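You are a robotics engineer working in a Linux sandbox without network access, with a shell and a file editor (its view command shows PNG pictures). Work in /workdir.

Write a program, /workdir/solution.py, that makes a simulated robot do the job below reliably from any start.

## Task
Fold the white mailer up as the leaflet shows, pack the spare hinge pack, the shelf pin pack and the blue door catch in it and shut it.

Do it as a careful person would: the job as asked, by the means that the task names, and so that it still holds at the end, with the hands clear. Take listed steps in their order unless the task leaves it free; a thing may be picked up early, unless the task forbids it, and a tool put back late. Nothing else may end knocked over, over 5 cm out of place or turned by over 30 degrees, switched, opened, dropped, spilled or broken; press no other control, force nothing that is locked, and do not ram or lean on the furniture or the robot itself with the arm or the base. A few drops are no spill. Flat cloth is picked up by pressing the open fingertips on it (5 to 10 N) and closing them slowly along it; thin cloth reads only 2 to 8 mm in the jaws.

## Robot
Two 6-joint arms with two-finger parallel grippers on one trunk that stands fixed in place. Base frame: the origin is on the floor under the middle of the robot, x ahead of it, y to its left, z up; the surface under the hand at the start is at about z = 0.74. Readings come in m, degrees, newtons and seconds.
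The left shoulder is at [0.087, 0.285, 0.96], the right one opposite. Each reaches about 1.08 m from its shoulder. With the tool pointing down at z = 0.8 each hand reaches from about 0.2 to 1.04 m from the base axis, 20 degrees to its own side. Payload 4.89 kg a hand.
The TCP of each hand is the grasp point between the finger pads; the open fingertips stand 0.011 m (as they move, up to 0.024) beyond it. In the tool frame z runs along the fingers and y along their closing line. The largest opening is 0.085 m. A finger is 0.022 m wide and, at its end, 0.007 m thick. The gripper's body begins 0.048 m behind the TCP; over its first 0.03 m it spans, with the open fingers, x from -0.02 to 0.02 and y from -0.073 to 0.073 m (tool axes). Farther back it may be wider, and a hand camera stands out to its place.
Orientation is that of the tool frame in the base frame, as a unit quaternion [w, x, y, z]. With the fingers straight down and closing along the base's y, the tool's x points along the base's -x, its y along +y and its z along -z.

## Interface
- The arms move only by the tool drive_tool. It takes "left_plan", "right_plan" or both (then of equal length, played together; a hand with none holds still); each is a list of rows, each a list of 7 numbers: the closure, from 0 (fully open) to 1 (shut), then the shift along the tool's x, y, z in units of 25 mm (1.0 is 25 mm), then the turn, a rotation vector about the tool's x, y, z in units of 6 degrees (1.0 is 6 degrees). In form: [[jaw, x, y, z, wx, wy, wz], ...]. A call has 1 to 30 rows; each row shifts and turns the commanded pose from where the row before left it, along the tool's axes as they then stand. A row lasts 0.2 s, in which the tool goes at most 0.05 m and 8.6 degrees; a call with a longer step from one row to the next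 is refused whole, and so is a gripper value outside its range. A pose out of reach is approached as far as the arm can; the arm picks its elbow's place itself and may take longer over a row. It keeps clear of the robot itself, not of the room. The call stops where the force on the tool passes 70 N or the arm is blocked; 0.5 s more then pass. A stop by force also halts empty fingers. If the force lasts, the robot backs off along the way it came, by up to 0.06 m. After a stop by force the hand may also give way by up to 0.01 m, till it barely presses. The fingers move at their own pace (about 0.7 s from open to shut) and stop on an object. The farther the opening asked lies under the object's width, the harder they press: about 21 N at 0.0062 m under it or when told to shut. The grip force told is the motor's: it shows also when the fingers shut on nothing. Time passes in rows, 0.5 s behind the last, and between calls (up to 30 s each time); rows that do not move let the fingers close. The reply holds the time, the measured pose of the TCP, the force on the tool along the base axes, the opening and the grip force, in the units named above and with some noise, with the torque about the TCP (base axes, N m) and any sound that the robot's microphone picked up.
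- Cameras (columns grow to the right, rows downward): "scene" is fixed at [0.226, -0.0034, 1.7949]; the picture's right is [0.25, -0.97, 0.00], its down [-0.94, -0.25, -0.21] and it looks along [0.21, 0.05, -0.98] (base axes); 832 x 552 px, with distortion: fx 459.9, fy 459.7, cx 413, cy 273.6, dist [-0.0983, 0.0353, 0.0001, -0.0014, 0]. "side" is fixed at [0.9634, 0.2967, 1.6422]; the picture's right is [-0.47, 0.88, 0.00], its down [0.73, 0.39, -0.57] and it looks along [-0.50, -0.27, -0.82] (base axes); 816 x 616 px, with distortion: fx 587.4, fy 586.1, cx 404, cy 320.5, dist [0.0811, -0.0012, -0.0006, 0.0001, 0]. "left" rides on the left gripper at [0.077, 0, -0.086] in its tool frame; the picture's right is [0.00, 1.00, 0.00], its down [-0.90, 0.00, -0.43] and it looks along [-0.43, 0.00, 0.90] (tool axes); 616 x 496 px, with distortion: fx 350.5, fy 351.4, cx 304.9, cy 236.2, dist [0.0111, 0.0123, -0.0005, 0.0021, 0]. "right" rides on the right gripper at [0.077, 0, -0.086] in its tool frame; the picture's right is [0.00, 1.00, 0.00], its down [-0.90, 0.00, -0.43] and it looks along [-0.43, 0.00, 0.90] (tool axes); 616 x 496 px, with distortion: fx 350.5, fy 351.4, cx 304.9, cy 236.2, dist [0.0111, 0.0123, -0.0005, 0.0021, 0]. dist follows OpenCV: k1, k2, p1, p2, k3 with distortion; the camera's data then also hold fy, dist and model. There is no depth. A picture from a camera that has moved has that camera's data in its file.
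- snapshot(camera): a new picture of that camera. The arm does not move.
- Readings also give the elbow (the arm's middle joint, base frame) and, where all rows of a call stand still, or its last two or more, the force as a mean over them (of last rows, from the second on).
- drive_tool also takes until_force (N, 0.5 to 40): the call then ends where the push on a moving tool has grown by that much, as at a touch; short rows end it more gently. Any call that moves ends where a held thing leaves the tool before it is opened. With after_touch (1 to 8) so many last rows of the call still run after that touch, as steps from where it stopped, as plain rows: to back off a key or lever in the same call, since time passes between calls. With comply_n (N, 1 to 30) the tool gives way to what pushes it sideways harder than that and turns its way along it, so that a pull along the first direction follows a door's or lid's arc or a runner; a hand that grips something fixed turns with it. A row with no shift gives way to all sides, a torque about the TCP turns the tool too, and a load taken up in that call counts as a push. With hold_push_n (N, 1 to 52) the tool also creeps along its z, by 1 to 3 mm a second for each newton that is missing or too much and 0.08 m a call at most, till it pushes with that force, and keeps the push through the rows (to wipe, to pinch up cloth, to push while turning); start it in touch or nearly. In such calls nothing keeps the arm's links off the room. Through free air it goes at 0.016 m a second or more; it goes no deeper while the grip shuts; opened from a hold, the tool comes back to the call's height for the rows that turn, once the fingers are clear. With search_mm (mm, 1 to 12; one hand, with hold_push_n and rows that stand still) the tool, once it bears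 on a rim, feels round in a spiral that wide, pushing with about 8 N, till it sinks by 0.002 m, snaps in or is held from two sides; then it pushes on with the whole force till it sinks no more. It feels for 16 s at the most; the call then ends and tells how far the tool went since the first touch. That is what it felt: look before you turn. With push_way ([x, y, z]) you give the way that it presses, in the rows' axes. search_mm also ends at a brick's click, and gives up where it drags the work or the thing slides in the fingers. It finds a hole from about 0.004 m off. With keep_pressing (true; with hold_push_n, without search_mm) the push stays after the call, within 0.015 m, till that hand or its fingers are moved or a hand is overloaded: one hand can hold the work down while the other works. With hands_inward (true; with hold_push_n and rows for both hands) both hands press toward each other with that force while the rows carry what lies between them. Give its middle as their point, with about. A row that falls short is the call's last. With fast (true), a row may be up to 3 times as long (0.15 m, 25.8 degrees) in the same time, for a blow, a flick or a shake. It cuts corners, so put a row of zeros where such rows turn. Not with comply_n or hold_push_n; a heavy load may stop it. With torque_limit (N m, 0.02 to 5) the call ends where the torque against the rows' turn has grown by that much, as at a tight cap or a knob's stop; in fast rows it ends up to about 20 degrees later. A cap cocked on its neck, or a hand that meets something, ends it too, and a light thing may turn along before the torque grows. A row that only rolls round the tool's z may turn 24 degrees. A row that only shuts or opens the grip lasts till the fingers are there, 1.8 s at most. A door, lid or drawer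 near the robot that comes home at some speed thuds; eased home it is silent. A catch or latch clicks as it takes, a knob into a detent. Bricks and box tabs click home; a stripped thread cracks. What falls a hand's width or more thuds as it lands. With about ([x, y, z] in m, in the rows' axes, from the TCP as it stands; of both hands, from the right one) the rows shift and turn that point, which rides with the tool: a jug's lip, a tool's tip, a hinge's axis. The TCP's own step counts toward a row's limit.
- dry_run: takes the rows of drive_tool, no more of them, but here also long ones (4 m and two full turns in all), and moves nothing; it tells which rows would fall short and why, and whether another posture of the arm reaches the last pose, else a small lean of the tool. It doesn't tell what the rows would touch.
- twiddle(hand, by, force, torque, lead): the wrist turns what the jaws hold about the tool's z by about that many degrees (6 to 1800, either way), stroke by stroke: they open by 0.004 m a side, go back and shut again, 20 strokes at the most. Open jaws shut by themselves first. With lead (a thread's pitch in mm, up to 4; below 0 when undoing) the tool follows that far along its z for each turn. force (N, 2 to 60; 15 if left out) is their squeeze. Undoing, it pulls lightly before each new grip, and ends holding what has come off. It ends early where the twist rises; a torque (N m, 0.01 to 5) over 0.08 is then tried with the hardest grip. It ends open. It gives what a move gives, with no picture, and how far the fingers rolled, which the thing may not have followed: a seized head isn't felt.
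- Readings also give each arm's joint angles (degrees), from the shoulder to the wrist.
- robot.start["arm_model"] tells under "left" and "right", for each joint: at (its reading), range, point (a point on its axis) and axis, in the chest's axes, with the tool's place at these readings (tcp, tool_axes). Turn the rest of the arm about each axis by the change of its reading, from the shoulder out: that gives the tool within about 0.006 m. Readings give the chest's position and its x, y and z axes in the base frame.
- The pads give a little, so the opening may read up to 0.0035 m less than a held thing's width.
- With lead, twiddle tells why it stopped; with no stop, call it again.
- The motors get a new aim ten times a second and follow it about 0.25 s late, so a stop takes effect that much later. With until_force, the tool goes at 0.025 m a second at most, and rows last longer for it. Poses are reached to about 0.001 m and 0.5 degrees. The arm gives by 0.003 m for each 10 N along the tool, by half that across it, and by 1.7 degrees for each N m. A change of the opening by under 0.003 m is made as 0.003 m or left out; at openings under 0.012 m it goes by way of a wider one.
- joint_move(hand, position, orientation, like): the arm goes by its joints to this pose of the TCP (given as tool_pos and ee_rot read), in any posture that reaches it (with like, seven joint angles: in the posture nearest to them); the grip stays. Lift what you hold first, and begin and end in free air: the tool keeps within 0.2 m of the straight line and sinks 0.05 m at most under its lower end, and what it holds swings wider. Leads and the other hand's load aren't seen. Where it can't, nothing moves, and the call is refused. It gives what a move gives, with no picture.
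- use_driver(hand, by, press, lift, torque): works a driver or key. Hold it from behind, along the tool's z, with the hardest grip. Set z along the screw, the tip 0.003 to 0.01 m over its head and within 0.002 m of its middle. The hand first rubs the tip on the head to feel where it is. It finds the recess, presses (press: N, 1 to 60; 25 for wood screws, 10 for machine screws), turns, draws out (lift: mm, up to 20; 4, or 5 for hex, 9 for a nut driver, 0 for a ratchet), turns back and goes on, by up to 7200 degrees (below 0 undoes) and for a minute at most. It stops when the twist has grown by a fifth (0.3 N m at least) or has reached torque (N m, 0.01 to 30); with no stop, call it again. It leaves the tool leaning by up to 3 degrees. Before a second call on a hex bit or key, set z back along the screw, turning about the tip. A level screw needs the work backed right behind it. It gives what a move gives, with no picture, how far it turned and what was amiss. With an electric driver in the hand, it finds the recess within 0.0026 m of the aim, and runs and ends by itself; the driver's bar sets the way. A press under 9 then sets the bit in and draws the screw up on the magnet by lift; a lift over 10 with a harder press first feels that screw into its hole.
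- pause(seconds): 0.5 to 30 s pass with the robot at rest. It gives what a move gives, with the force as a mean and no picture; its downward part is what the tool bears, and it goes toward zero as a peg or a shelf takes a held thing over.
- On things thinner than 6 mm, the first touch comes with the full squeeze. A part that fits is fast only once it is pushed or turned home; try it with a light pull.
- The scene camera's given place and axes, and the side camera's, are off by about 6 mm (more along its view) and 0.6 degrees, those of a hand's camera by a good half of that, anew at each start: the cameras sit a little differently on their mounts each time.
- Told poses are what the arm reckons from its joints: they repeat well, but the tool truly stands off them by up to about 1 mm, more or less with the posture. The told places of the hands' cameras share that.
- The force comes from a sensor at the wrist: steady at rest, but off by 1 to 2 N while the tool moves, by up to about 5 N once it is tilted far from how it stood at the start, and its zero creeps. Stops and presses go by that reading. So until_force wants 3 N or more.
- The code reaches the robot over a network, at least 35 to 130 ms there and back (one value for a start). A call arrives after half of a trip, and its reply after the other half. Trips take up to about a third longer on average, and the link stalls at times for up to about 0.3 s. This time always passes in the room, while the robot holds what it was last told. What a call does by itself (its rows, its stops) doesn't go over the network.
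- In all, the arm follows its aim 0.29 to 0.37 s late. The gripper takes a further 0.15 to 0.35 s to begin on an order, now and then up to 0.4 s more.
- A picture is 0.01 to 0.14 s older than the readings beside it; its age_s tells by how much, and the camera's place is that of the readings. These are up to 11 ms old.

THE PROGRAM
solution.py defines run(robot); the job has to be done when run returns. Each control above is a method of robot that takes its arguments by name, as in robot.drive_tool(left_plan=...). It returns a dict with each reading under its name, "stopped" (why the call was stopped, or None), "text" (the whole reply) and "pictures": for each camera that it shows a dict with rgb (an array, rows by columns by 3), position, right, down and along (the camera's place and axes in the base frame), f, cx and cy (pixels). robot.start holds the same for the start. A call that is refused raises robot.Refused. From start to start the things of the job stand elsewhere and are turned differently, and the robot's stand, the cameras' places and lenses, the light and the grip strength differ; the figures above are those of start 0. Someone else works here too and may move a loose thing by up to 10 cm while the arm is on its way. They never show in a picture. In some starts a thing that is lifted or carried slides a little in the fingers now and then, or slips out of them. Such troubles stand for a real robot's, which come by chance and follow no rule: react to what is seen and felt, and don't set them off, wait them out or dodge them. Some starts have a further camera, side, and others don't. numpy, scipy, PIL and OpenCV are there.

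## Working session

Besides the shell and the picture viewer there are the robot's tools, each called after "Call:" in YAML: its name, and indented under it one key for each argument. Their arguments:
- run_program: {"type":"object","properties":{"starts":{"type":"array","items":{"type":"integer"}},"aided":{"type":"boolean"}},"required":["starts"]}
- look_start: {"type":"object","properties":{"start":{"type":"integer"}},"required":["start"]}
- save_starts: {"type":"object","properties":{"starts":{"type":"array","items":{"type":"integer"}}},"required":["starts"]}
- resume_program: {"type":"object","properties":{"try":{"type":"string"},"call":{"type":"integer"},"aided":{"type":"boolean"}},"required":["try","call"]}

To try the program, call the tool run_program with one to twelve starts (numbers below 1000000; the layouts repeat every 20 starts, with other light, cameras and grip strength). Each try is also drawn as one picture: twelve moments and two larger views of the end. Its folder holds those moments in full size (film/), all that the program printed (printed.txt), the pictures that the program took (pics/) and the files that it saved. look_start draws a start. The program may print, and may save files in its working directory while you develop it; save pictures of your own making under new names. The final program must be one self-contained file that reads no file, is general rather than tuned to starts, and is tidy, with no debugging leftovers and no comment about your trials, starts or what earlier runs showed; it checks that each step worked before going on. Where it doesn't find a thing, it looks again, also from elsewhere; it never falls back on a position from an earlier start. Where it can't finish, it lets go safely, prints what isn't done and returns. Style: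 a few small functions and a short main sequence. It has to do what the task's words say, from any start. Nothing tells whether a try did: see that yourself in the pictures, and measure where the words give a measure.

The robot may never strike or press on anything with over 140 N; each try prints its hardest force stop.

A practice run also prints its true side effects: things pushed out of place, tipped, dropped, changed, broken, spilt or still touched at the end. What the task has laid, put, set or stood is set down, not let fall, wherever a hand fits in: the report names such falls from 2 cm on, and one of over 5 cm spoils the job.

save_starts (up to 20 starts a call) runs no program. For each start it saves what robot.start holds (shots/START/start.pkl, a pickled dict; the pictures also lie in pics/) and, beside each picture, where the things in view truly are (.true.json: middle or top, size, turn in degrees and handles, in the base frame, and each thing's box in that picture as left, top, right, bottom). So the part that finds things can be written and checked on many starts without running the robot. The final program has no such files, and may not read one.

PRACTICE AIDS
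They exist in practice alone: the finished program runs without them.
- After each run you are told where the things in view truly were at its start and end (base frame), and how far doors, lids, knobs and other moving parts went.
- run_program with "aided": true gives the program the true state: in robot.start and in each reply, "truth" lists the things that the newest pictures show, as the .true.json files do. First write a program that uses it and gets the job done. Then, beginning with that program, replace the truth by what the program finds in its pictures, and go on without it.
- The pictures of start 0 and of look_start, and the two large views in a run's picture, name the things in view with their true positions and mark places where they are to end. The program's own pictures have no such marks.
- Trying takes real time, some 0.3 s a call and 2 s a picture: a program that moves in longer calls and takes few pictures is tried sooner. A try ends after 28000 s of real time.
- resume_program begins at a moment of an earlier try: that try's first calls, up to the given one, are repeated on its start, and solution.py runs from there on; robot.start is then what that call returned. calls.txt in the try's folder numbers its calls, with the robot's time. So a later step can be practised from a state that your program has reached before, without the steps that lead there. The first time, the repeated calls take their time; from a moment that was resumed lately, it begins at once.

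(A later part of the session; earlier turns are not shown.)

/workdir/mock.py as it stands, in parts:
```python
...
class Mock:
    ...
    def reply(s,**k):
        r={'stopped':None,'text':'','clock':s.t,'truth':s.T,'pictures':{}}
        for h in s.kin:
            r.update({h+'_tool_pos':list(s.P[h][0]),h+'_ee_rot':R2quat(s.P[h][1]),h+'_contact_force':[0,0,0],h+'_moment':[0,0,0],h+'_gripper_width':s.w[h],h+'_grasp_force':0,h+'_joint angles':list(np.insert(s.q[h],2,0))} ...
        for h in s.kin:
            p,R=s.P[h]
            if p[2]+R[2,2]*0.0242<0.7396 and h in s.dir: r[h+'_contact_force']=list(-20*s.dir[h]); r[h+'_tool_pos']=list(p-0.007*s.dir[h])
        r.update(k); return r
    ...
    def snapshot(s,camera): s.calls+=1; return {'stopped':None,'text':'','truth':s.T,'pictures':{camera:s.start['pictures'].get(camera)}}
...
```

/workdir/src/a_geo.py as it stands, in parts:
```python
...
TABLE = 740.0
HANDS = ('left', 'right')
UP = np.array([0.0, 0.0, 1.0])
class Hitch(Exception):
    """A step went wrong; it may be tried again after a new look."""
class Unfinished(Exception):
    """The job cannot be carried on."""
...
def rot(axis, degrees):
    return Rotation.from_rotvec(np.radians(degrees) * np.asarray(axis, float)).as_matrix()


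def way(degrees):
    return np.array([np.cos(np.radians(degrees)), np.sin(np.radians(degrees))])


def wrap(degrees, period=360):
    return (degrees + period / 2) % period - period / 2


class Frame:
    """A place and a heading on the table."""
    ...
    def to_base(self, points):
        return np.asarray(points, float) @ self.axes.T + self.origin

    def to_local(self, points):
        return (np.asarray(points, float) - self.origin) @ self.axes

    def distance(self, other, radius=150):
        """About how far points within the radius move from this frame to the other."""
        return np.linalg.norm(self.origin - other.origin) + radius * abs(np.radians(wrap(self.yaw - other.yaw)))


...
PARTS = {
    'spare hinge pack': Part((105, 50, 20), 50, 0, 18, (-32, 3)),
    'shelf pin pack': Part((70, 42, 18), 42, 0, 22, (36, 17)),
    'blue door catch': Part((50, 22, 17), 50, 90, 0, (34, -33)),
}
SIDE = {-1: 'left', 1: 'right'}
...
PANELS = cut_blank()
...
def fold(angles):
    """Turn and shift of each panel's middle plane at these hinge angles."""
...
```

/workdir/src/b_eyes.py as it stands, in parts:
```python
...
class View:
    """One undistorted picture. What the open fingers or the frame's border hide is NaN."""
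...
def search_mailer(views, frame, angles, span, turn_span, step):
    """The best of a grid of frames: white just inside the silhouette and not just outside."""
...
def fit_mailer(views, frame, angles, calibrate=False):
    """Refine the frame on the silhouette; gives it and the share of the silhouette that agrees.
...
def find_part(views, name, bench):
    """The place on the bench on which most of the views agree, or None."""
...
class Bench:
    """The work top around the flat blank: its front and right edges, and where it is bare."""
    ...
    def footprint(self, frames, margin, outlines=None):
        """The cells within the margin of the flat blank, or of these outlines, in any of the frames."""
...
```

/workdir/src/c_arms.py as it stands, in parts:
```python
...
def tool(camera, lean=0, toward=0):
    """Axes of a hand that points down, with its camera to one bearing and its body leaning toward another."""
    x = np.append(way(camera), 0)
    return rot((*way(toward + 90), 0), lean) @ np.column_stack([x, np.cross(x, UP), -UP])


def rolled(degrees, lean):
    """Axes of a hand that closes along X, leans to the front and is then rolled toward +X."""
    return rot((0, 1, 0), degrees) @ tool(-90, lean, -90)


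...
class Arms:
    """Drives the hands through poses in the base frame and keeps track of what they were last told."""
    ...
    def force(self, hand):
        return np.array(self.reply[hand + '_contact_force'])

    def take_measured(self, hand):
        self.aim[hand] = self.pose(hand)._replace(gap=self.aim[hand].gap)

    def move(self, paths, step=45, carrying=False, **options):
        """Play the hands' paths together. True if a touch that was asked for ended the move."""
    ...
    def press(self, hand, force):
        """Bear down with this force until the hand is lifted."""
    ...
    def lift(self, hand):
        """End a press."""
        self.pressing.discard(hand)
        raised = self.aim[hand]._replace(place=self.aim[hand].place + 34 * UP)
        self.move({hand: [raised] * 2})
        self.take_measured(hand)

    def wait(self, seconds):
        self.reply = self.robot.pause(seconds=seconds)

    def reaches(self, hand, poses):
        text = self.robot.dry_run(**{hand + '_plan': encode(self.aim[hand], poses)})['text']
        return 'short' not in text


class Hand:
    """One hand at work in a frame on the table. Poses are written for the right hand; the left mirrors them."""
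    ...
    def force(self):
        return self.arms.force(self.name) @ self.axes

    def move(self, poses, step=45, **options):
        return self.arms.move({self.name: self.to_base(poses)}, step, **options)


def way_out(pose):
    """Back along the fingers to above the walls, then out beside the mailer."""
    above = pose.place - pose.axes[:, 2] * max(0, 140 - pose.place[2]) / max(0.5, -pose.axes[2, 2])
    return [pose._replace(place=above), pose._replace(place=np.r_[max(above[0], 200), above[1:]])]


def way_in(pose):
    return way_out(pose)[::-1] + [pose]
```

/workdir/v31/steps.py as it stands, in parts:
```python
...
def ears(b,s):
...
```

```bash
cd /workdir && cat > src/d_job.py <<'EOF'


# ---------------------------------------------------------------- looking and holding

FRONT = tool(-90)
LOOK = at((190, 20, 270), tool(0, 12, 0), OPEN)
OVERVIEWS = [at((180, 80, 310), FRONT, OPEN), at((330, 0, 310), tool(-120), OPEN), at((300, 150, 310), FRONT, OPEN)]
IN_BASE = tool(-55, 18, -55)


class Job:
    """The robot, and what it has seen of the bench, the mailer and its hinges."""

    def __init__(self, robot):
        self.robot, self.arms = robot, Arms(robot)
        self.mounts = {camera: np.zeros(6) for camera in ('scene', *HANDS)}
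        self.frame, self.bench, self.views = Frame(530, 0, -90), None, []
        self.angles = dict.fromkeys(PANELS, 0.0)

    def hand(self, side):
        return Hand(self.arms, self.frame, side)

    def look(self, *cameras):
        return [View(camera, self.robot.snapshot(camera=camera)['pictures'][camera], self.mounts[camera])
                for camera in cameras or self.mounts]

    def stand_back(self, pose=LOOK):
        """Take both hands out of the mailer, to where their cameras see it."""
        for name in sorted(self.arms.pressing):
            self.arms.lift(name)
        hands = [Hand(self.arms, Frame(self.frame.x, self.frame.y, -90), side) for side in SIDE]
        self.arms.move({hand.name: hand.to_base(way_out(hand.aim()) + [pose] * 3) for hand in hands})
        for name in HANDS:
            self.arms.take_measured(name)

    def find_blank(self):
        """Find the flat blank and the bench around it, and calibrate the cameras on its outline."""
        views = [View(camera, self.robot.start['pictures'][camera], mount) for camera, mount in self.mounts.items()]
        for overview in OVERVIEWS:
            self.frame = search_mailer(views[:1], Frame(530, 0, -90), {}, 330, 180, 16)
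            for pose in (overview, LOOK):
                self.stand_back(pose)
                views += self.look()
            self.frame = search_mailer(views[-3:], self.frame, {}, 24, 10, 6)
            self.frame, agreeing = fit_mailer(views, self.frame, {}, calibrate=True)
            if agreeing > 0.6:
                self.views, self.bench = views, Bench(views, self.frame)
                return
            views = views[-3:]
            for mount in self.mounts.values():
                mount[:] = 0
        raise Unfinished('the flat mailer cannot be found')

    def survey(self, hinges=()):
        """Measure where the mailer is, and the angles of these hinges."""
        self.stand_back()
        self.views = self.look()
        self.frame, agreeing = fit_mailer(self.views, self.frame, self.angles)

    def confirm(self, side):
        """Make sure, with this hand's camera, that the mailer still is where it was seen."""
        frame, agreeing = fit_mailer(self.look(SIDE[side]), self.frame, self.angles)
        if agreeing < 0.2 or frame.distance(self.frame, 100) > 6:
            raise Hitch('the mailer has moved')

    def hold(self, side, spot, axes, force, height=3):
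        """Pin the mailer down at this spot with one hand's shut fingers."""
        hand = self.hand(side)
        height += 11 * abs(axes[2, 0]) + 6.5 * abs(axes[2, 1])
        hand.move(way_in(at((*spot, height + 16), axes)))
        self.confirm(-side)
        hand.move([at((*spot, height + 6), axes), at((*spot, height - 4), axes)], 11)
        self.arms.press(hand.name, force)
EOF
cat > src/e_fold.py <<'EOF'


# ---------------------------------------------------------------- folding

class Crease:
    """A level hinge, and the shut fingers working on its panel with their narrow side."""

    def __init__(self, pivot, bearing, length, camera_outside=True):
        self.pivot, self.outward, self.length = np.array([*pivot, 0.0]), np.append(way(bearing), 0), length
        self.axes, self.edge = (tool(bearing), (-11, 0)) if camera_outside else (tool(bearing + 180), (11, 0))

    def at(self, radius, height):
        return at(self.pivot + radius * self.outward + height * UP, self.axes, 0, self.edge)

    def behind(self, angle):
        """The fingers against the panel's outer face when it stands at this angle."""
        if angle > 90:
            return self.at(*((0, 1.5) + (self.length - 13) * way(angle) + 1.5 * way(angle - 90)))
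        radius, height = self.length * way(angle) + 1.5 * way(angle - 90)
        return self.at(radius, max(0.5, height - 11.5))


def pry(hand, crease, force, depth):
    """Push on the cut edge of a flat panel and carry it up by friction, so that it stays ajar."""
    length, radius = crease.length, crease.length - depth
    hand.move(way_in(crease.at(length + 9, 10)))
    rest = hand.force()
    hand.move([crease.at(length + 7, 4)] + [crease.at(r, -0.8) for r in (length + 6, length - 4, radius, radius)], 30)
    for _ in range(2):
        missing = force - (hand.force() - rest) @ crease.outward
        if missing < 3:
            break
        radius -= min(8, missing / 2)
        hand.move([crease.at(radius, -0.8)] * 2)
    reached = (hand.tip(crease.edge) - crease.pivot) @ crease.outward
    arc = [(reached - length, np.interp(angle, (0, 40), (-0.8, 1.5)))
           + (length - np.interp(angle, (30, 90), (reached - radius, 3.5))) * way(angle)
           for angle in (4, 9, 15, 22, 30, 38, 46, 54, 63)]
    hand.move([crease.at(*point) for point in arc], 40)


def sweep(hand, crease, end):
    """Get under a panel that stands ajar and carry it over to this angle."""
    length = crease.length
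    hand.move([crease.at(*((length + 9) * way(63))), crease.at(length + 9, 45), crease.at(length + 6, 2)])
    hand.move([crease.behind(a) for a in (10, 22, 35, 48, 62, 76, 90, 105, 120, (120 + end) / 2, end)], 25)


def pinch(hand, poses):
    hand.move(poses + poses[-1:])
    if not 1.8 < hand.gap() < 8:
        raise Hitch('there is no card between the fingers')


def swing(hinge, toward, axes_at, angles, radius):
    """Poses that push a flap round an upright hinge; toward is the sign of Y on the side it folds to."""
    poses = []
    for angle in angles:
        along, normal = (np.append(way(toward * a), 0) for a in (angle, angle - 90))
        axes = axes_at(angle)
        poses.append(at(hinge + radius * along + 1.5 * normal, axes, 0, -11 * np.clip(4 * normal @ axes[:, :2], -1, 1)))
    return poses


def overfold(hand, poses, back):
    """Bend a flap far past square, since card springs back, and ease off along the same poses."""
    hand.move(poses, 30)
    hand.arms.wait(2)
    hand.move([poses[-k] for k in back], 30)


def crease_tuck(job, side):
    hand, crease = job.hand(side), Crease((0, 259.1), 90, 57, camera_outside=False)
    job.hold(-side, (10, 150), tool(0, 38, -35), 45)
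    pry(hand, crease, 20, 9)
    sweep(hand, crease, 122)
    job.arms.wait(2)
    hand.move([crease.behind(95), crease.at(35, 60), crease.at(35, 85)], 40)


def carry_lid(hand):
    """Lift the lid by the tuck flap, so that the back wall stays half raised."""
    def around(angle, gap=0, rise=0):
        lean = np.interp(angle, (20, 98), (0, 30))
        y, z = (66.5, 1.5 + rise) + 194 * way(angle) + 18.5 * way(90 + lean)
        return at((-30, y, z), tool(0, lean, -90))._replace(gap=gap)

    hand.move(way_in(at((-30, 274, 20), tool(0), OPEN)))
    pinch(hand, [at((-30, y, 20), tool(0), gap) for y, gap in ((266, 55), (262, 30), (259.1, 10), (259.1, 0))])
    hand.move([around(angle) for angle in (6, 12, 20, 28, 36, 44, 52, 60, 72, 84, 92, 100)])
    hand.arms.wait(2)
    hand.move([around(86), around(72), around(56), around(56, 60), around(56, OPEN), around(56, OPEN, 60)])


def raise_back_wall(job, side):
    def behind(radius, height, lean=10):
        return at((0, 66.5 + radius, height), tool(0, lean, 90), 0, (0, 6.5))

    hand, angle = job.hand(side), job.angles['back wall']
    job.hold(-side, (205, 10), tool(0, 30, 0), 40)
    if angle < 10:
        carry_lid(hand)
        angle = 45
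    else:
        hand.move([at((200, 250, 270), tool(0))])
    radius, height = 200 * way(np.clip(angle - 15, 2, 30))
    hand.move([behind(radius + 12, 235, 0), behind(radius + 12, height + 32, 15), behind(radius, height, 22)])
    arc = [behind(*(178 * way(a)), 22) for a in (6, 16, 26, 36, 46, 56, 66, 76) if a > min(angle - 15, 30)]
    hand.move(arc + [behind(22, 100, 20), behind(0, 55, 15), behind(-25, 51), behind(-40, 44)], 35)
    hand.move([behind(-45, 36), behind(-48, 28), behind(-50, 20), behind(-50, 16)], 10)
    job.arms.wait(4)
    hand.move([behind(-42, 43), behind(-25, 55), behind(0, 58, 15), behind(20, 58, 15), behind(70, 100)], 30)


def raise_front_wall(job, side):
    hand, crease = job.hand(side), Crease((60, -66.4), -90, 63)
    job.hold(-side, (-20, 15), rolled(35, 8), 45)
    pry(hand, Crease((30, -66.4), -90, 63), 20, 13)
    sweep(hand, crease, 135)
    hand.move([crease.at(-43, height) for height in (36, 28, 20, 11)], 10)
    job.arms.wait(4)
    hand.move([crease.behind(angle) for angle in (135, 110, 95, 80)] + [crease.at(30, 100)], 30)


def fold_ears(job, side):
    def from_behind(angle):
        return tool(np.interp(angle, (40, 165), (0, -30)), np.interp(angle, (60, 165), (41, 30)),
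                    np.interp(angle, (50, 165), (0, -70)))

    def from_front(angle):
        return tool(-90, np.interp(angle, (20, 75, 110, 150), (0, 8, 8, 0)), -90)

    hand, angles = job.hand(side), (-55, -35, -15, 10, 35, 55, 75, 95, 115, 130, 145, 160, 170)
    job.hold(-side, (35, 4), IN_BASE, 25)
    hand.move([at((260, 60, 130), tool(-30, 20, 0)), at((225, 135, 80), from_behind(0)),
               at((190, 130, 40), from_behind(0))])
    overfold(hand, swing((105, 71, 30), -1, from_behind, angles, 45), (3, 5, 6))
    poses = swing((105, -71, 30), 1, from_front, angles, 45)
    hand.move([at((150, 0, 70), from_behind(95)), at((160, -70, 110), tool(-70, 10, 0)),
               at((135, -125, 100), FRONT), poses[0]])
    overfold(hand, poses[1:], (3, 5, 6))
    hand.move([at((135, -35, 100), tool(-90, 5, -90))])


def square_walls(hand):
    """Push the front and back walls upright again, so that the side wall can roll over their ears."""
    front = ((-90, 100), (-90, 45), (-76, 45), (-65, 45), (-65, 45), (-70, 45), (-85, 45), (-85, 100))
    back = ((215, 40), (215, 120), (142, 120), (142, 90), (142, 72), (142, 61), (142, 61), (142, 70), (142, 82),
            (142, 100), (215, 100))
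    poses = [at((80, y, z), tool(-90, 10, 0), 0, (-11, 0)) for y, z in front]
    hand.move(way_in(poses[0]) + poses[1:])
    hand.move([at((200, -40, 130), tool(-60))] + [at((x, y, 150), tool(0, 12, 0), 0, (0, 6.5)) for x, y in back])


def raise_side_wall(hand):
    """Crease the inner wall, then lift the outer wall by it, so that both stay half raised."""
    def over(x, z, roll=0, gap=0):
        return at((x, -4, z), rolled(roll, 15), gap)

    def around(angle, gap=0):
        roll = np.interp(angle, (0, 50), (0, -15))
        return over(*((108.3, 1.5) + 69.7 * way(angle) + 20.5 * way(90 - roll)), roll, gap)

    crease = Crease((178, -6), 0, 62)
    pry(hand, crease, 15, 10)
    sweep(hand, crease, 143)
    hand.arms.wait(3)
    hand.move([crease.behind(110), crease.at(20, 85), over(182, 90, 0, 60), over(182, 22, 0, 60)])
    pinch(hand, [over(180, 22, 0, 35), over(178, 22, 0, 10), over(178, 22)])
    hand.move([around(angle) for angle in (10, 20, 30, 40, 50, 60, 70, 79, 87, 87, 87, 87)])
    hand.move([around(72), around(58), around(44), around(44, 25), around(44, 50)], 30)


def roll_side_wall(hand):
    """Straddle the side wall, squeeze the inner wall over the ears and press its tabs into the slots."""
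    def straddle(x, z, roll, gap, y=30, lean=22):
        return at((x, y, z), rolled(roll, lean), gap, (0, -gap / 2))

    def squeeze(z, gap, lean=45, roll=0):
        return straddle(min(110, 105 + gap / 2), z, roll, gap, 30, lean)

    def astride(x, z, gap, roll=0):
        return at((x, 30, z), rolled(roll, 45), gap)

    hand.move([straddle(181, 70, 0, 60, 5, 15), straddle(182, 50, 20, OPEN, 18, 17), straddle(168, 33, 46, OPEN)], 30)
    hand.move([straddle(*((108.3, 1.5) + radius * way(angle)), roll, OPEN) for angle, radius, roll in
               ((38, 62, 47), (50, 60, 47), (63, 59, 47), (76, 58, 46), (88.3, 57.5, 45))], 15)
    hand.move([squeeze(59, 70, 22, 45), squeeze(59, 55, 22, 45), squeeze(59, 55, 22, 45), squeeze(60, 52, 32, 20),
               squeeze(59, 48, 42, 5), squeeze(46, 46)], 10)
    hand.move([squeeze(z, gap) for z, gap in ((38, 40), (33, 34), (32, 22), (32, 10), (32, 2), (32, 2))], 6)
    hand.move([astride(106, 22, 2)] * 2 + [astride(110, 17, 15, -3)] * 4 + [astride(106, 17, 2)] * 2, 5)
    for height in (17, 9, 4, 0):
        if height < 17:
            hand.move([astride(105, height, 2)] * 2, 4)
        clicked = 'click' in hand.arms.reply['text']
        if clicked:
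            break
    hand.move([astride(105, height, 20), astride(105, 22, 24), astride(105, 34, 28)])
    hand.move([straddle(120, 60, 0, 30, 15, 35), straddle(120, 90, 0, 30, -10, 25), at((150, -50, 120), FRONT, 30)], 30)
    return clicked


def lock_side(job, side):
    hand = job.hand(side)
    job.hold(-side, (28, 4), IN_BASE, 40)
    if job.angles[f'{SIDE[-side]} wall top'] < 60:
        square_walls(hand)
    if job.angles[f'{SIDE[side]} outer wall'] < 20:
        raise_side_wall(hand)
    else:
        hand.move(way_in(at((190, 5, 110), rolled(0, 15), 60)))
    roll_side_wall(hand)


def fold_wing(job, side):
    def axes_at(angle):
        return tool(np.interp(angle, (30, 150), (0, -40)), np.interp(angle, (20, 110), (35, 45)),
                    np.interp(angle, (20, 130), (0, -62)))

    hand, angles = job.hand(side), (-45, -25, -10, 5, 20, 35, 55, 75, 95, 115, 130, 145, 160, 172, 182)
    poses = swing((97, 66.5, 112), -1, axes_at, angles, 40)
    job.hold(-side, (20, 4), IN_BASE, 25)
    hand.move([at((220, 0, 130), axes_at(0)), at((215, 120, 128), axes_at(0)), poses[0]])
    overfold(hand, poses[1:], (3, 5, 7, 8))
    hand.move([at((170, 0, 130), axes_at(60))])


def shut_lid(job, side):
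    """Curl the tuck flap between lid and finger, steer it behind the front wall and press the lid home."""
    hinge = np.array([66.5, 64.5])

    def grip(opening, curl, lean, depth):
        corner = hinge + 129.7 * way(180 - opening)
        point = corner + depth * way(180 - opening + curl) + 1.5 * way(90 - opening + curl)
        return point, ((corner - point) @ way(90 - opening) + 2.5) / (way(lean) @ way(90 - opening))

    def curling(opening, curl, lean, depth=34, gap=None):
        point, snug = grip(opening, curl, lean, depth)
        return at((-25, *point), tool(0, lean, -90), gap or snug, (0, (gap or snug) / 2))

    def pressing(opening, lean, wider):
        point, gap = grip(20, 115, 15, 34)
        radius = np.linalg.norm(point + gap * way(15) - hinge)
        tip = hinge + radius * way(180 - opening) + 2.5 * way(90 - opening)
        return at((-25, *tip), tool(0, lean, -90), gap + wider, (0, -(gap + wider) / 2))

    hand, holder = job.hand(side), job.hand(-side)
    job.hold(-side, (112.5, -35), tool(0, 18, 0), 35, height=68)
    hand.move([at((200, 0, 280), tool(0)), at((-25, 36, 275), tool(0, -20, -90), 70, (0, 35))])
    hand.move([curling(90, curl, -22, depth, gap) for curl, depth, gap in
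               ((36, 52, 70), (50, 46, 70), (62, 44, 70), (75, 42, 66), (90, 40, 60), (103, 38, 54), (115, 36, None))], 15)
    hand.move([curling(opening, 115, np.interp(opening, (25, 90), (15, -22)))
               for opening in (83, 76, 68, 60, 52, 44, 37, 31, 25, 20)], 20)
    hand.move([pressing(20, 10, 8), pressing(20, 0, 20), pressing(20, -8, 20)])
    job.arms.lift(holder.name)
    holder.move(way_out(holder.aim()))
    hand.move([pressing(opening, -8, 20) for opening in (14, 8, 3, 0, -3)], 10)
    job.arms.wait(4)
    hand.move([pressing(6, -8, 20)])
EOF
cat > src/f_pack.py <<'EOF'


# ---------------------------------------------------------------- moving the parts and the mailer

Grasp = namedtuple('Grasp', 'hand part lean frame')


def holding(grasp, height, gap=None, frame=None):
    """The hand's pose when the part is this high over its frame; the camera is on the frame's -Y side."""
    part, frame = grasp.part, frame or grasp.frame
    tip = (0, -part.offset, height + 3 + 11 * abs(way(grasp.lean)[1]))
    pose = at(tip, tool(-90, grasp.lean, -90), part.grip)
    return Pose(frame.to_base(pose.place), frame.axes @ pose.axes, gap or part.grip - 7)


def locate(job, name):
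    """Where a part lies; looks again from other places if the last pictures don't show it."""
    for overview in OVERVIEWS:
        place = find_part(job.views, name, job.bench)
        if place:
            return place
        job.stand_back(overview)
        job.views = job.look()
    raise Hitch(f'the {name} is not to be seen')


def choose_grasp(job, name, place):
    """The most upright grasp in reach of the hand on the part's side."""
    hand, part = SIDE[1 if place.y < job.frame.y else -1], PARTS[name]
    yaw = wrap(place.yaw + part.turn + 180, 180) - 90
    for lean in (10, 0, -15, 25, -30, 38):
        for turn in (0, 180 if yaw < -90 else -180)[:1 + (abs(yaw + 90) > 60)]:
            grasp = Grasp(hand, part, lean, Frame(place.x, place.y, yaw + turn))
            if job.arms.reaches(hand, [holding(grasp, height, OPEN) for height in (200, 70, 0)]):
                return grasp
    raise Hitch(f'the {name} is out of reach')


def pick_up(job, name):
    arms, place = job.arms, locate(job, name)
    for _ in range(4):
        grasp = choose_grasp(job, name, place)
        hand, width = grasp.hand, grasp.part.grip
        high = [holding(grasp, 200, OPEN)] * int(arms.aim[hand].place[2] > TABLE + 200)
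        arms.move({hand: high + [holding(grasp, 65, OPEN)] * 3})
        expected, place = place, find_part(job.look(hand), name, job.bench)
        if not place:
            raise Hitch(f'the {name} is not where it was')
        if np.hypot(place.x - expected.x, place.y - expected.y) < 12 and abs(wrap(place.yaw - expected.yaw, 180)) < 12:
            break
    grasp = grasp._replace(frame=Frame(place.x, place.y, grasp.frame.yaw + wrap(place.yaw - expected.yaw, 180)))
    arms.move({hand: [holding(grasp, 26, width + 26)]})
    if arms.move({hand: [holding(grasp, 0, width + 26)]}, 10, until_force=8):
        raise Hitch(f'the fingers landed on something beside the {name}')
    arms.move({hand: [holding(grasp, 0, width + 10)] + [holding(grasp, 0)] * 3})
    if not width - 5 < arms.pose(hand).gap < width + 3:
        arms.move({hand: [holding(grasp, 0, OPEN)] * 3})
        raise Hitch(f'the {name} is not squarely in the fingers')
    return grasp


def set_down(arms, grasp, frame, height, floor=0):
    """Lower the part from this height until it rests and let it go; tells whether it got to the floor."""
    hand, loose = grasp.hand, grasp.part.grip + 7
    arms.move({hand: [holding(grasp, floor - 1, frame=frame)]}, 10, carrying=True, until_force=5)
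    rest = arms.pose(hand).place[2] - holding(grasp, floor, frame=frame).place[2]
    if rest > 12:
        arms.move({hand: [holding(grasp, height, frame=frame)]}, carrying=True)
        return False
    arms.move({hand: [arms.aim[hand]._replace(gap=loose)] * 2})
    arms.move({hand: [holding(grasp, 35, loose, frame)]})
    return True


def free_spot(job, grasp, zone):
    """The nearest bare place outside the zone at which an upright hand reaches the part."""
    bench, here, size = job.bench, grasp.frame, grasp.part.size
    own = np.linalg.norm(bench.grid - here.origin, axis=2)
    clearance = [cv2.distanceTransform(np.uint8(free), cv2.DIST_L2, 5) * bench.CELL
                 for free in (bench.bare | (own < 0.6 * size[0] + 15), ~zone)]
    side = np.sign(here.y - job.frame.y) * (bench.grid[..., 1] - job.frame.y)
    usable = (side > 200) & (bench.grid[..., 0] < bench.back - 90) & (clearance[1] > 0.5 * np.hypot(*size[:2]))
    cost = np.where(usable & (clearance[0] > 0.5 * size[0] + 10), own + 6 * np.maximum(0, 85 - clearance[0]), np.inf)
    for _ in range(30):
        best = np.unravel_index(cost.argmin(), cost.shape)
        spot = Frame(*bench.grid[best][:2], -90)
        poses = [holding(each, height, frame=spot) for each in (grasp, grasp._replace(lean=10)) for height in (30, 0)]
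        if np.isfinite(cost[best]) and job.arms.reaches(grasp.hand, poses):
            bench.bare &= np.linalg.norm(bench.grid - spot.origin, axis=2) > 0.5 * size[0]
            return spot
        cost[np.linalg.norm(bench.grid - spot.origin, axis=2) < 25] = np.inf
    return here


def set_aside(job, grasp, zone):
    spot = free_spot(job, grasp, zone)
    job.arms.move({grasp.hand: [holding(grasp, 28), holding(grasp, 28, frame=spot)]}, 30, carrying=True)
    set_down(job.arms, grasp, spot, 28)


def pack(job, name):
    """Carry a part low to the mailer, over the side wall in front of the lid's wing, and down to its spot."""
    def over(x, y):
        return Frame(*job.frame.to_base((x, y, 0))[:2], job.frame.yaw)

    grasp = pick_up(job, name)
    if not 0 <= grasp.lean <= 10:
        set_aside(job, grasp, work_zone(job.bench, [job.frame]))
        raise Hitch(f'the {name} has to be taken anew')
    arms, hand, (x, y) = job.arms, grasp.hand, grasp.part.spot
    start, clear = job.frame.to_local(grasp.frame.origin), min(y, grasp.part.offset - 15)
    beside = np.sign(start[0]) * 225
    route = [(grasp.frame, 28), (over(beside, min(start[1], 100)), 28), (over(beside, -62), 28),
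             (over(0.8 * beside, -62), 76), (over(x, -62), 76), (over(x, clear), 73)]
    arms.move({hand: [holding(grasp, height, frame=frame) for frame, height in route]}, 35, carrying=True)
    if arms.move({hand: [holding(grasp, 40, frame=over(x, y))]}, 10, carrying=True, until_force=5) \
            or not set_down(arms, grasp, over(x, y), 40, 3):
        arms.move({hand: [holding(grasp, height, frame=frame) for frame, height in route[::-1]]}, 35, carrying=True)
        set_down(arms, grasp, grasp.frame, 28)
        raise Hitch(f'the {name} does not go in')
    arms.move({hand: [holding(grasp, 90, grasp.part.grip + 7, over(x, grasp.part.offset - 35))]})


def work_place(job, y):
    """Far from the leaflet while the lid lies flat; later far enough from the bench's edge for the front wall."""
    bench = job.bench
    if job.angles['back wall'] < 60:
        return Frame(min(max(450, bench.front + 85), bench.back - 361), y, -90)
    return Frame(min(max(520, bench.front + 190), bench.back - 230), y, -90)


def slide_path(job, goal):
    """Frames from the mailer's to the goal, turning about the blank's middle and keeping off the leaflet."""
    start, middle, path = job.frame, np.array([0, 80, 0]), []
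    corners = np.vstack([PANELS[name].outline @ turn[:, :2].T + shift for name, (turn, shift) in fold(job.angles).items()])
    turn = wrap(goal.yaw - start.yaw)
    for t in np.linspace(0, 1, 2 + int(abs(turn) / 6)):
        yaw = start.yaw + t * turn
        x, y, _ = (1 - t) * start.to_base(middle) + t * goal.to_base(middle) - rot(UP, yaw) @ middle
        excess = Frame(x, y, yaw).to_base(corners)[:, 0].max() - (job.bench.back - 12)
        path.append(Frame(x - max(0, excess) * (t > 0), y, yaw))
    return path


def work_zone(bench, frames):
    """Where the blank passes along these frames, and where the fingers work on it at their end."""
    return bench.footprint(frames, 10) | bench.footprint(frames[-1:], 0, [np.array(
        [(-275, -35), (-215, -150), (215, -150), (275, -35), (275, 235), (-275, 235)])])


def clear_bench(job):
    """Choose the line along which the mailer is worked on, and move the parts that lie in the way."""
    def in_way(y):
        zone = work_zone(job.bench, slide_path(job, work_place(job, y)))
        return [name for name, place in places.items() if (zone & footprints[name]).any()], zone

    places = {name: locate(job, name) for name in PARTS}
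    footprints = {name: job.bench.footprint([place], 4, [np.multiply(((-1, -1), (1, -1), (1, 1), (-1, 1)),
                                                                    PARTS[name].size[:2]) / 2])
                  for name, place in places.items()}
    job.line = min(range(-60, 61, 10), key=lambda y: 300 * len(in_way(y)[0]) + abs(y))
    names, zone = in_way(job.line)
    for name in names:
        set_aside(job, pick_up(job, name), zone)
        job.stand_back()


def slide_mailer(job, goal):
    """Slide the mailer to the goal with the open fingertips pressed on its base."""
    def pressing(frame, height):
        axes = tool(-90 + side * wrap(goal.yaw - job.frame.yaw) / 2, 8 * raised, -90)
        return Hand(job.arms, frame, side).to_base([at((0, -35 if raised else 20, height), axes, OPEN)])[0]

    side, raised = 1 if job.frame.y > goal.y else -1, job.angles['back wall'] > 60
    hand, path = Hand(job.arms, Frame(job.frame.x, job.frame.y, -90), side), slide_path(job, goal)
    hand.move(way_in(hand.to_local(pressing(job.frame, 20))))
    job.confirm(-side)
    job.arms.move({hand.name: [pressing(job.frame, 8)] + [pressing(job.frame, -2)] * 2}, 12)
    job.arms.move({hand.name: [pressing(frame, -2) for frame in path + path[-1:]]}, 20)
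    job.arms.move({hand.name: [pressing(goal, 20)]}, 20)
    job.frame = goal
EOF
cat > src/g_main.py <<'EOF'


# ---------------------------------------------------------------- the job

Step = namedtuple('Step', 'title action side angles')

STEPS = [
    Step('crease the tuck flap', crease_tuck, -1, {'tuck flap': 65}),
    Step('raise the back wall', raise_back_wall, -1, {'back wall': 88, 'tuck flap': 48, 'left back ear': -31, 'right back ear': -31}),
    Step('raise the front wall', raise_front_wall, -1, {'front wall': 90, 'left front ear': -35, 'right front ear': -35}),
    Step('fold the left ears in', fold_ears, -1, {'left front ear': 95, 'left back ear': 94, 'back wall': 81}),
    Step('fold the right ears in', fold_ears, 1, {'right front ear': 95, 'right back ear': 94, 'front wall': 80}),
    Step('lock the right side', lock_side, 1, {'right outer wall': 90, 'right wall top': 90, 'right inner wall': 90, 'front wall': 90, 'back wall': 89}),
    Step('lock the left side', lock_side, -1, {'left outer wall': 90, 'left wall top': 90, 'left inner wall': 90}),
    Step('fold the left wing', fold_wing, -1, {'left lid wing': 95}),
    Step('fold the right wing', fold_wing, 1, {'right lid wing': 95}),
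]


def bring_to_place(job):
    goal = work_place(job, job.line)
    for _ in range(3):
        if job.frame.distance(goal) < 18:
            return
        slide_mailer(job, goal)
        job.survey()


def run(robot):
    job = Job(robot)
    job.find_blank()
    clear_bench(job)
    for step in STEPS:
        bring_to_place(job)
        step.action(job, step.side)
        job.angles.update(step.angles)
        job.survey()
    for name in PARTS:
        pack(job, name)
        job.survey()
    shut_lid(job, 1)
    job.angles.update({'lid': 90, 'tuck flap': 90})
    job.survey()
EOF
sed -i "s/(-32, 3))/(-36, 2))/; s/(36, 17))/(38, 17))/; s/(34, -33))/(36, -33))/" src/a_geo.py; grep -n "Part((" src/a_geo.py
```

```text
65:    'spare hinge pack': Part((105, 50, 20), 50, 0, 18, (-36, 2)),
66:    'shelf pin pack': Part((70, 42, 18), 42, 0, 22, (38, 17)),
67:    'blue door catch': Part((50, 22, 17), 50, 90, 0, (36, -33)),
```

```bash
cd /workdir && sed -i 's/35, height=68)/35, height=61)/' src/e_fold.py && ls runs/031_start14/pics | tr '\n' ' '; cat runs/031_start14/pics/008_scene.json 2>/dev/null | head -c 900; du -sh runs; df -h /workdir | tail -1; python3 - <<'P'
import json
print(json.dumps(json.load(open('/workdir/shots/0/pics/000_scene.true.json'))['things'][:3]))
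P
```

```text
000_left.json 000_left.png 000_right.json 000_right.png 000_scene.json 000_scene.png 000_side.json 000_side.png 010_scene.json 010_scene.png 016_scene.json 016_scene.png 032_scene.json 032_scene.png 040_scene.json 040_scene.png 045_scene.json 045_scene.png 054_scene.json 054_scene.png 063_scene.json 063_scene.png 073_scene.json 073_scene.png 083_scene.json 083_scene.png 092_scene.json 092_scene.png 097_scene.json 097_scene.png 108_scene.json 108_scene.png 114_scene.json 114_scene.png 124_scene.json 124_scene.png 125_right.json 125_right.png 141_scene.json 141_scene.png 146_scene.json 146_scene.png 154_scene.json 154_scene.png 155_left.json 155_left.png 160_scene.json 160_scene.png 163_scene.json 163_scene.png 174_scene.json 174_scene.png 177_scene.json 177_scene.png 180_scene.json 180_scene.png 188_scene.json 188_scene.png 195_scene.json 195_scene.png 202_scene.json 202_scene.png 207_scene.json 207_scene.png 209_scene.json 209_scene.png 211_scene.json 211_scene.png 212_right.json 212_right.png 221_scene.json 221_scene.png 222_side.json 222_side.png 611M	runs
/dev/vda        252G  2.5G   79G   4% /
[{"name": "white mailer", "centre": [0.435, 0.068, 0.741], "size": [0.216, 0.133, 0.003], "yaw": -96.0, "tilt": 0, "foot_top_z": [0.74, 0.743], "box": [354, 236, 461, 319]}, {"name": "spare hinge pack", "centre": [0.367, 0.415, 0.75], "size": [0.105, 0.05, 0.02], "yaw": -146.0, "tilt": 0, "foot_top_z": [0.74, 0.76], "box": [242, 244, 276, 293]}, {"name": "white mailer inside", "top": [0.439, 0.068, 0.743], "size": [0.172, 0.106], "yaw": -96.0}]
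```

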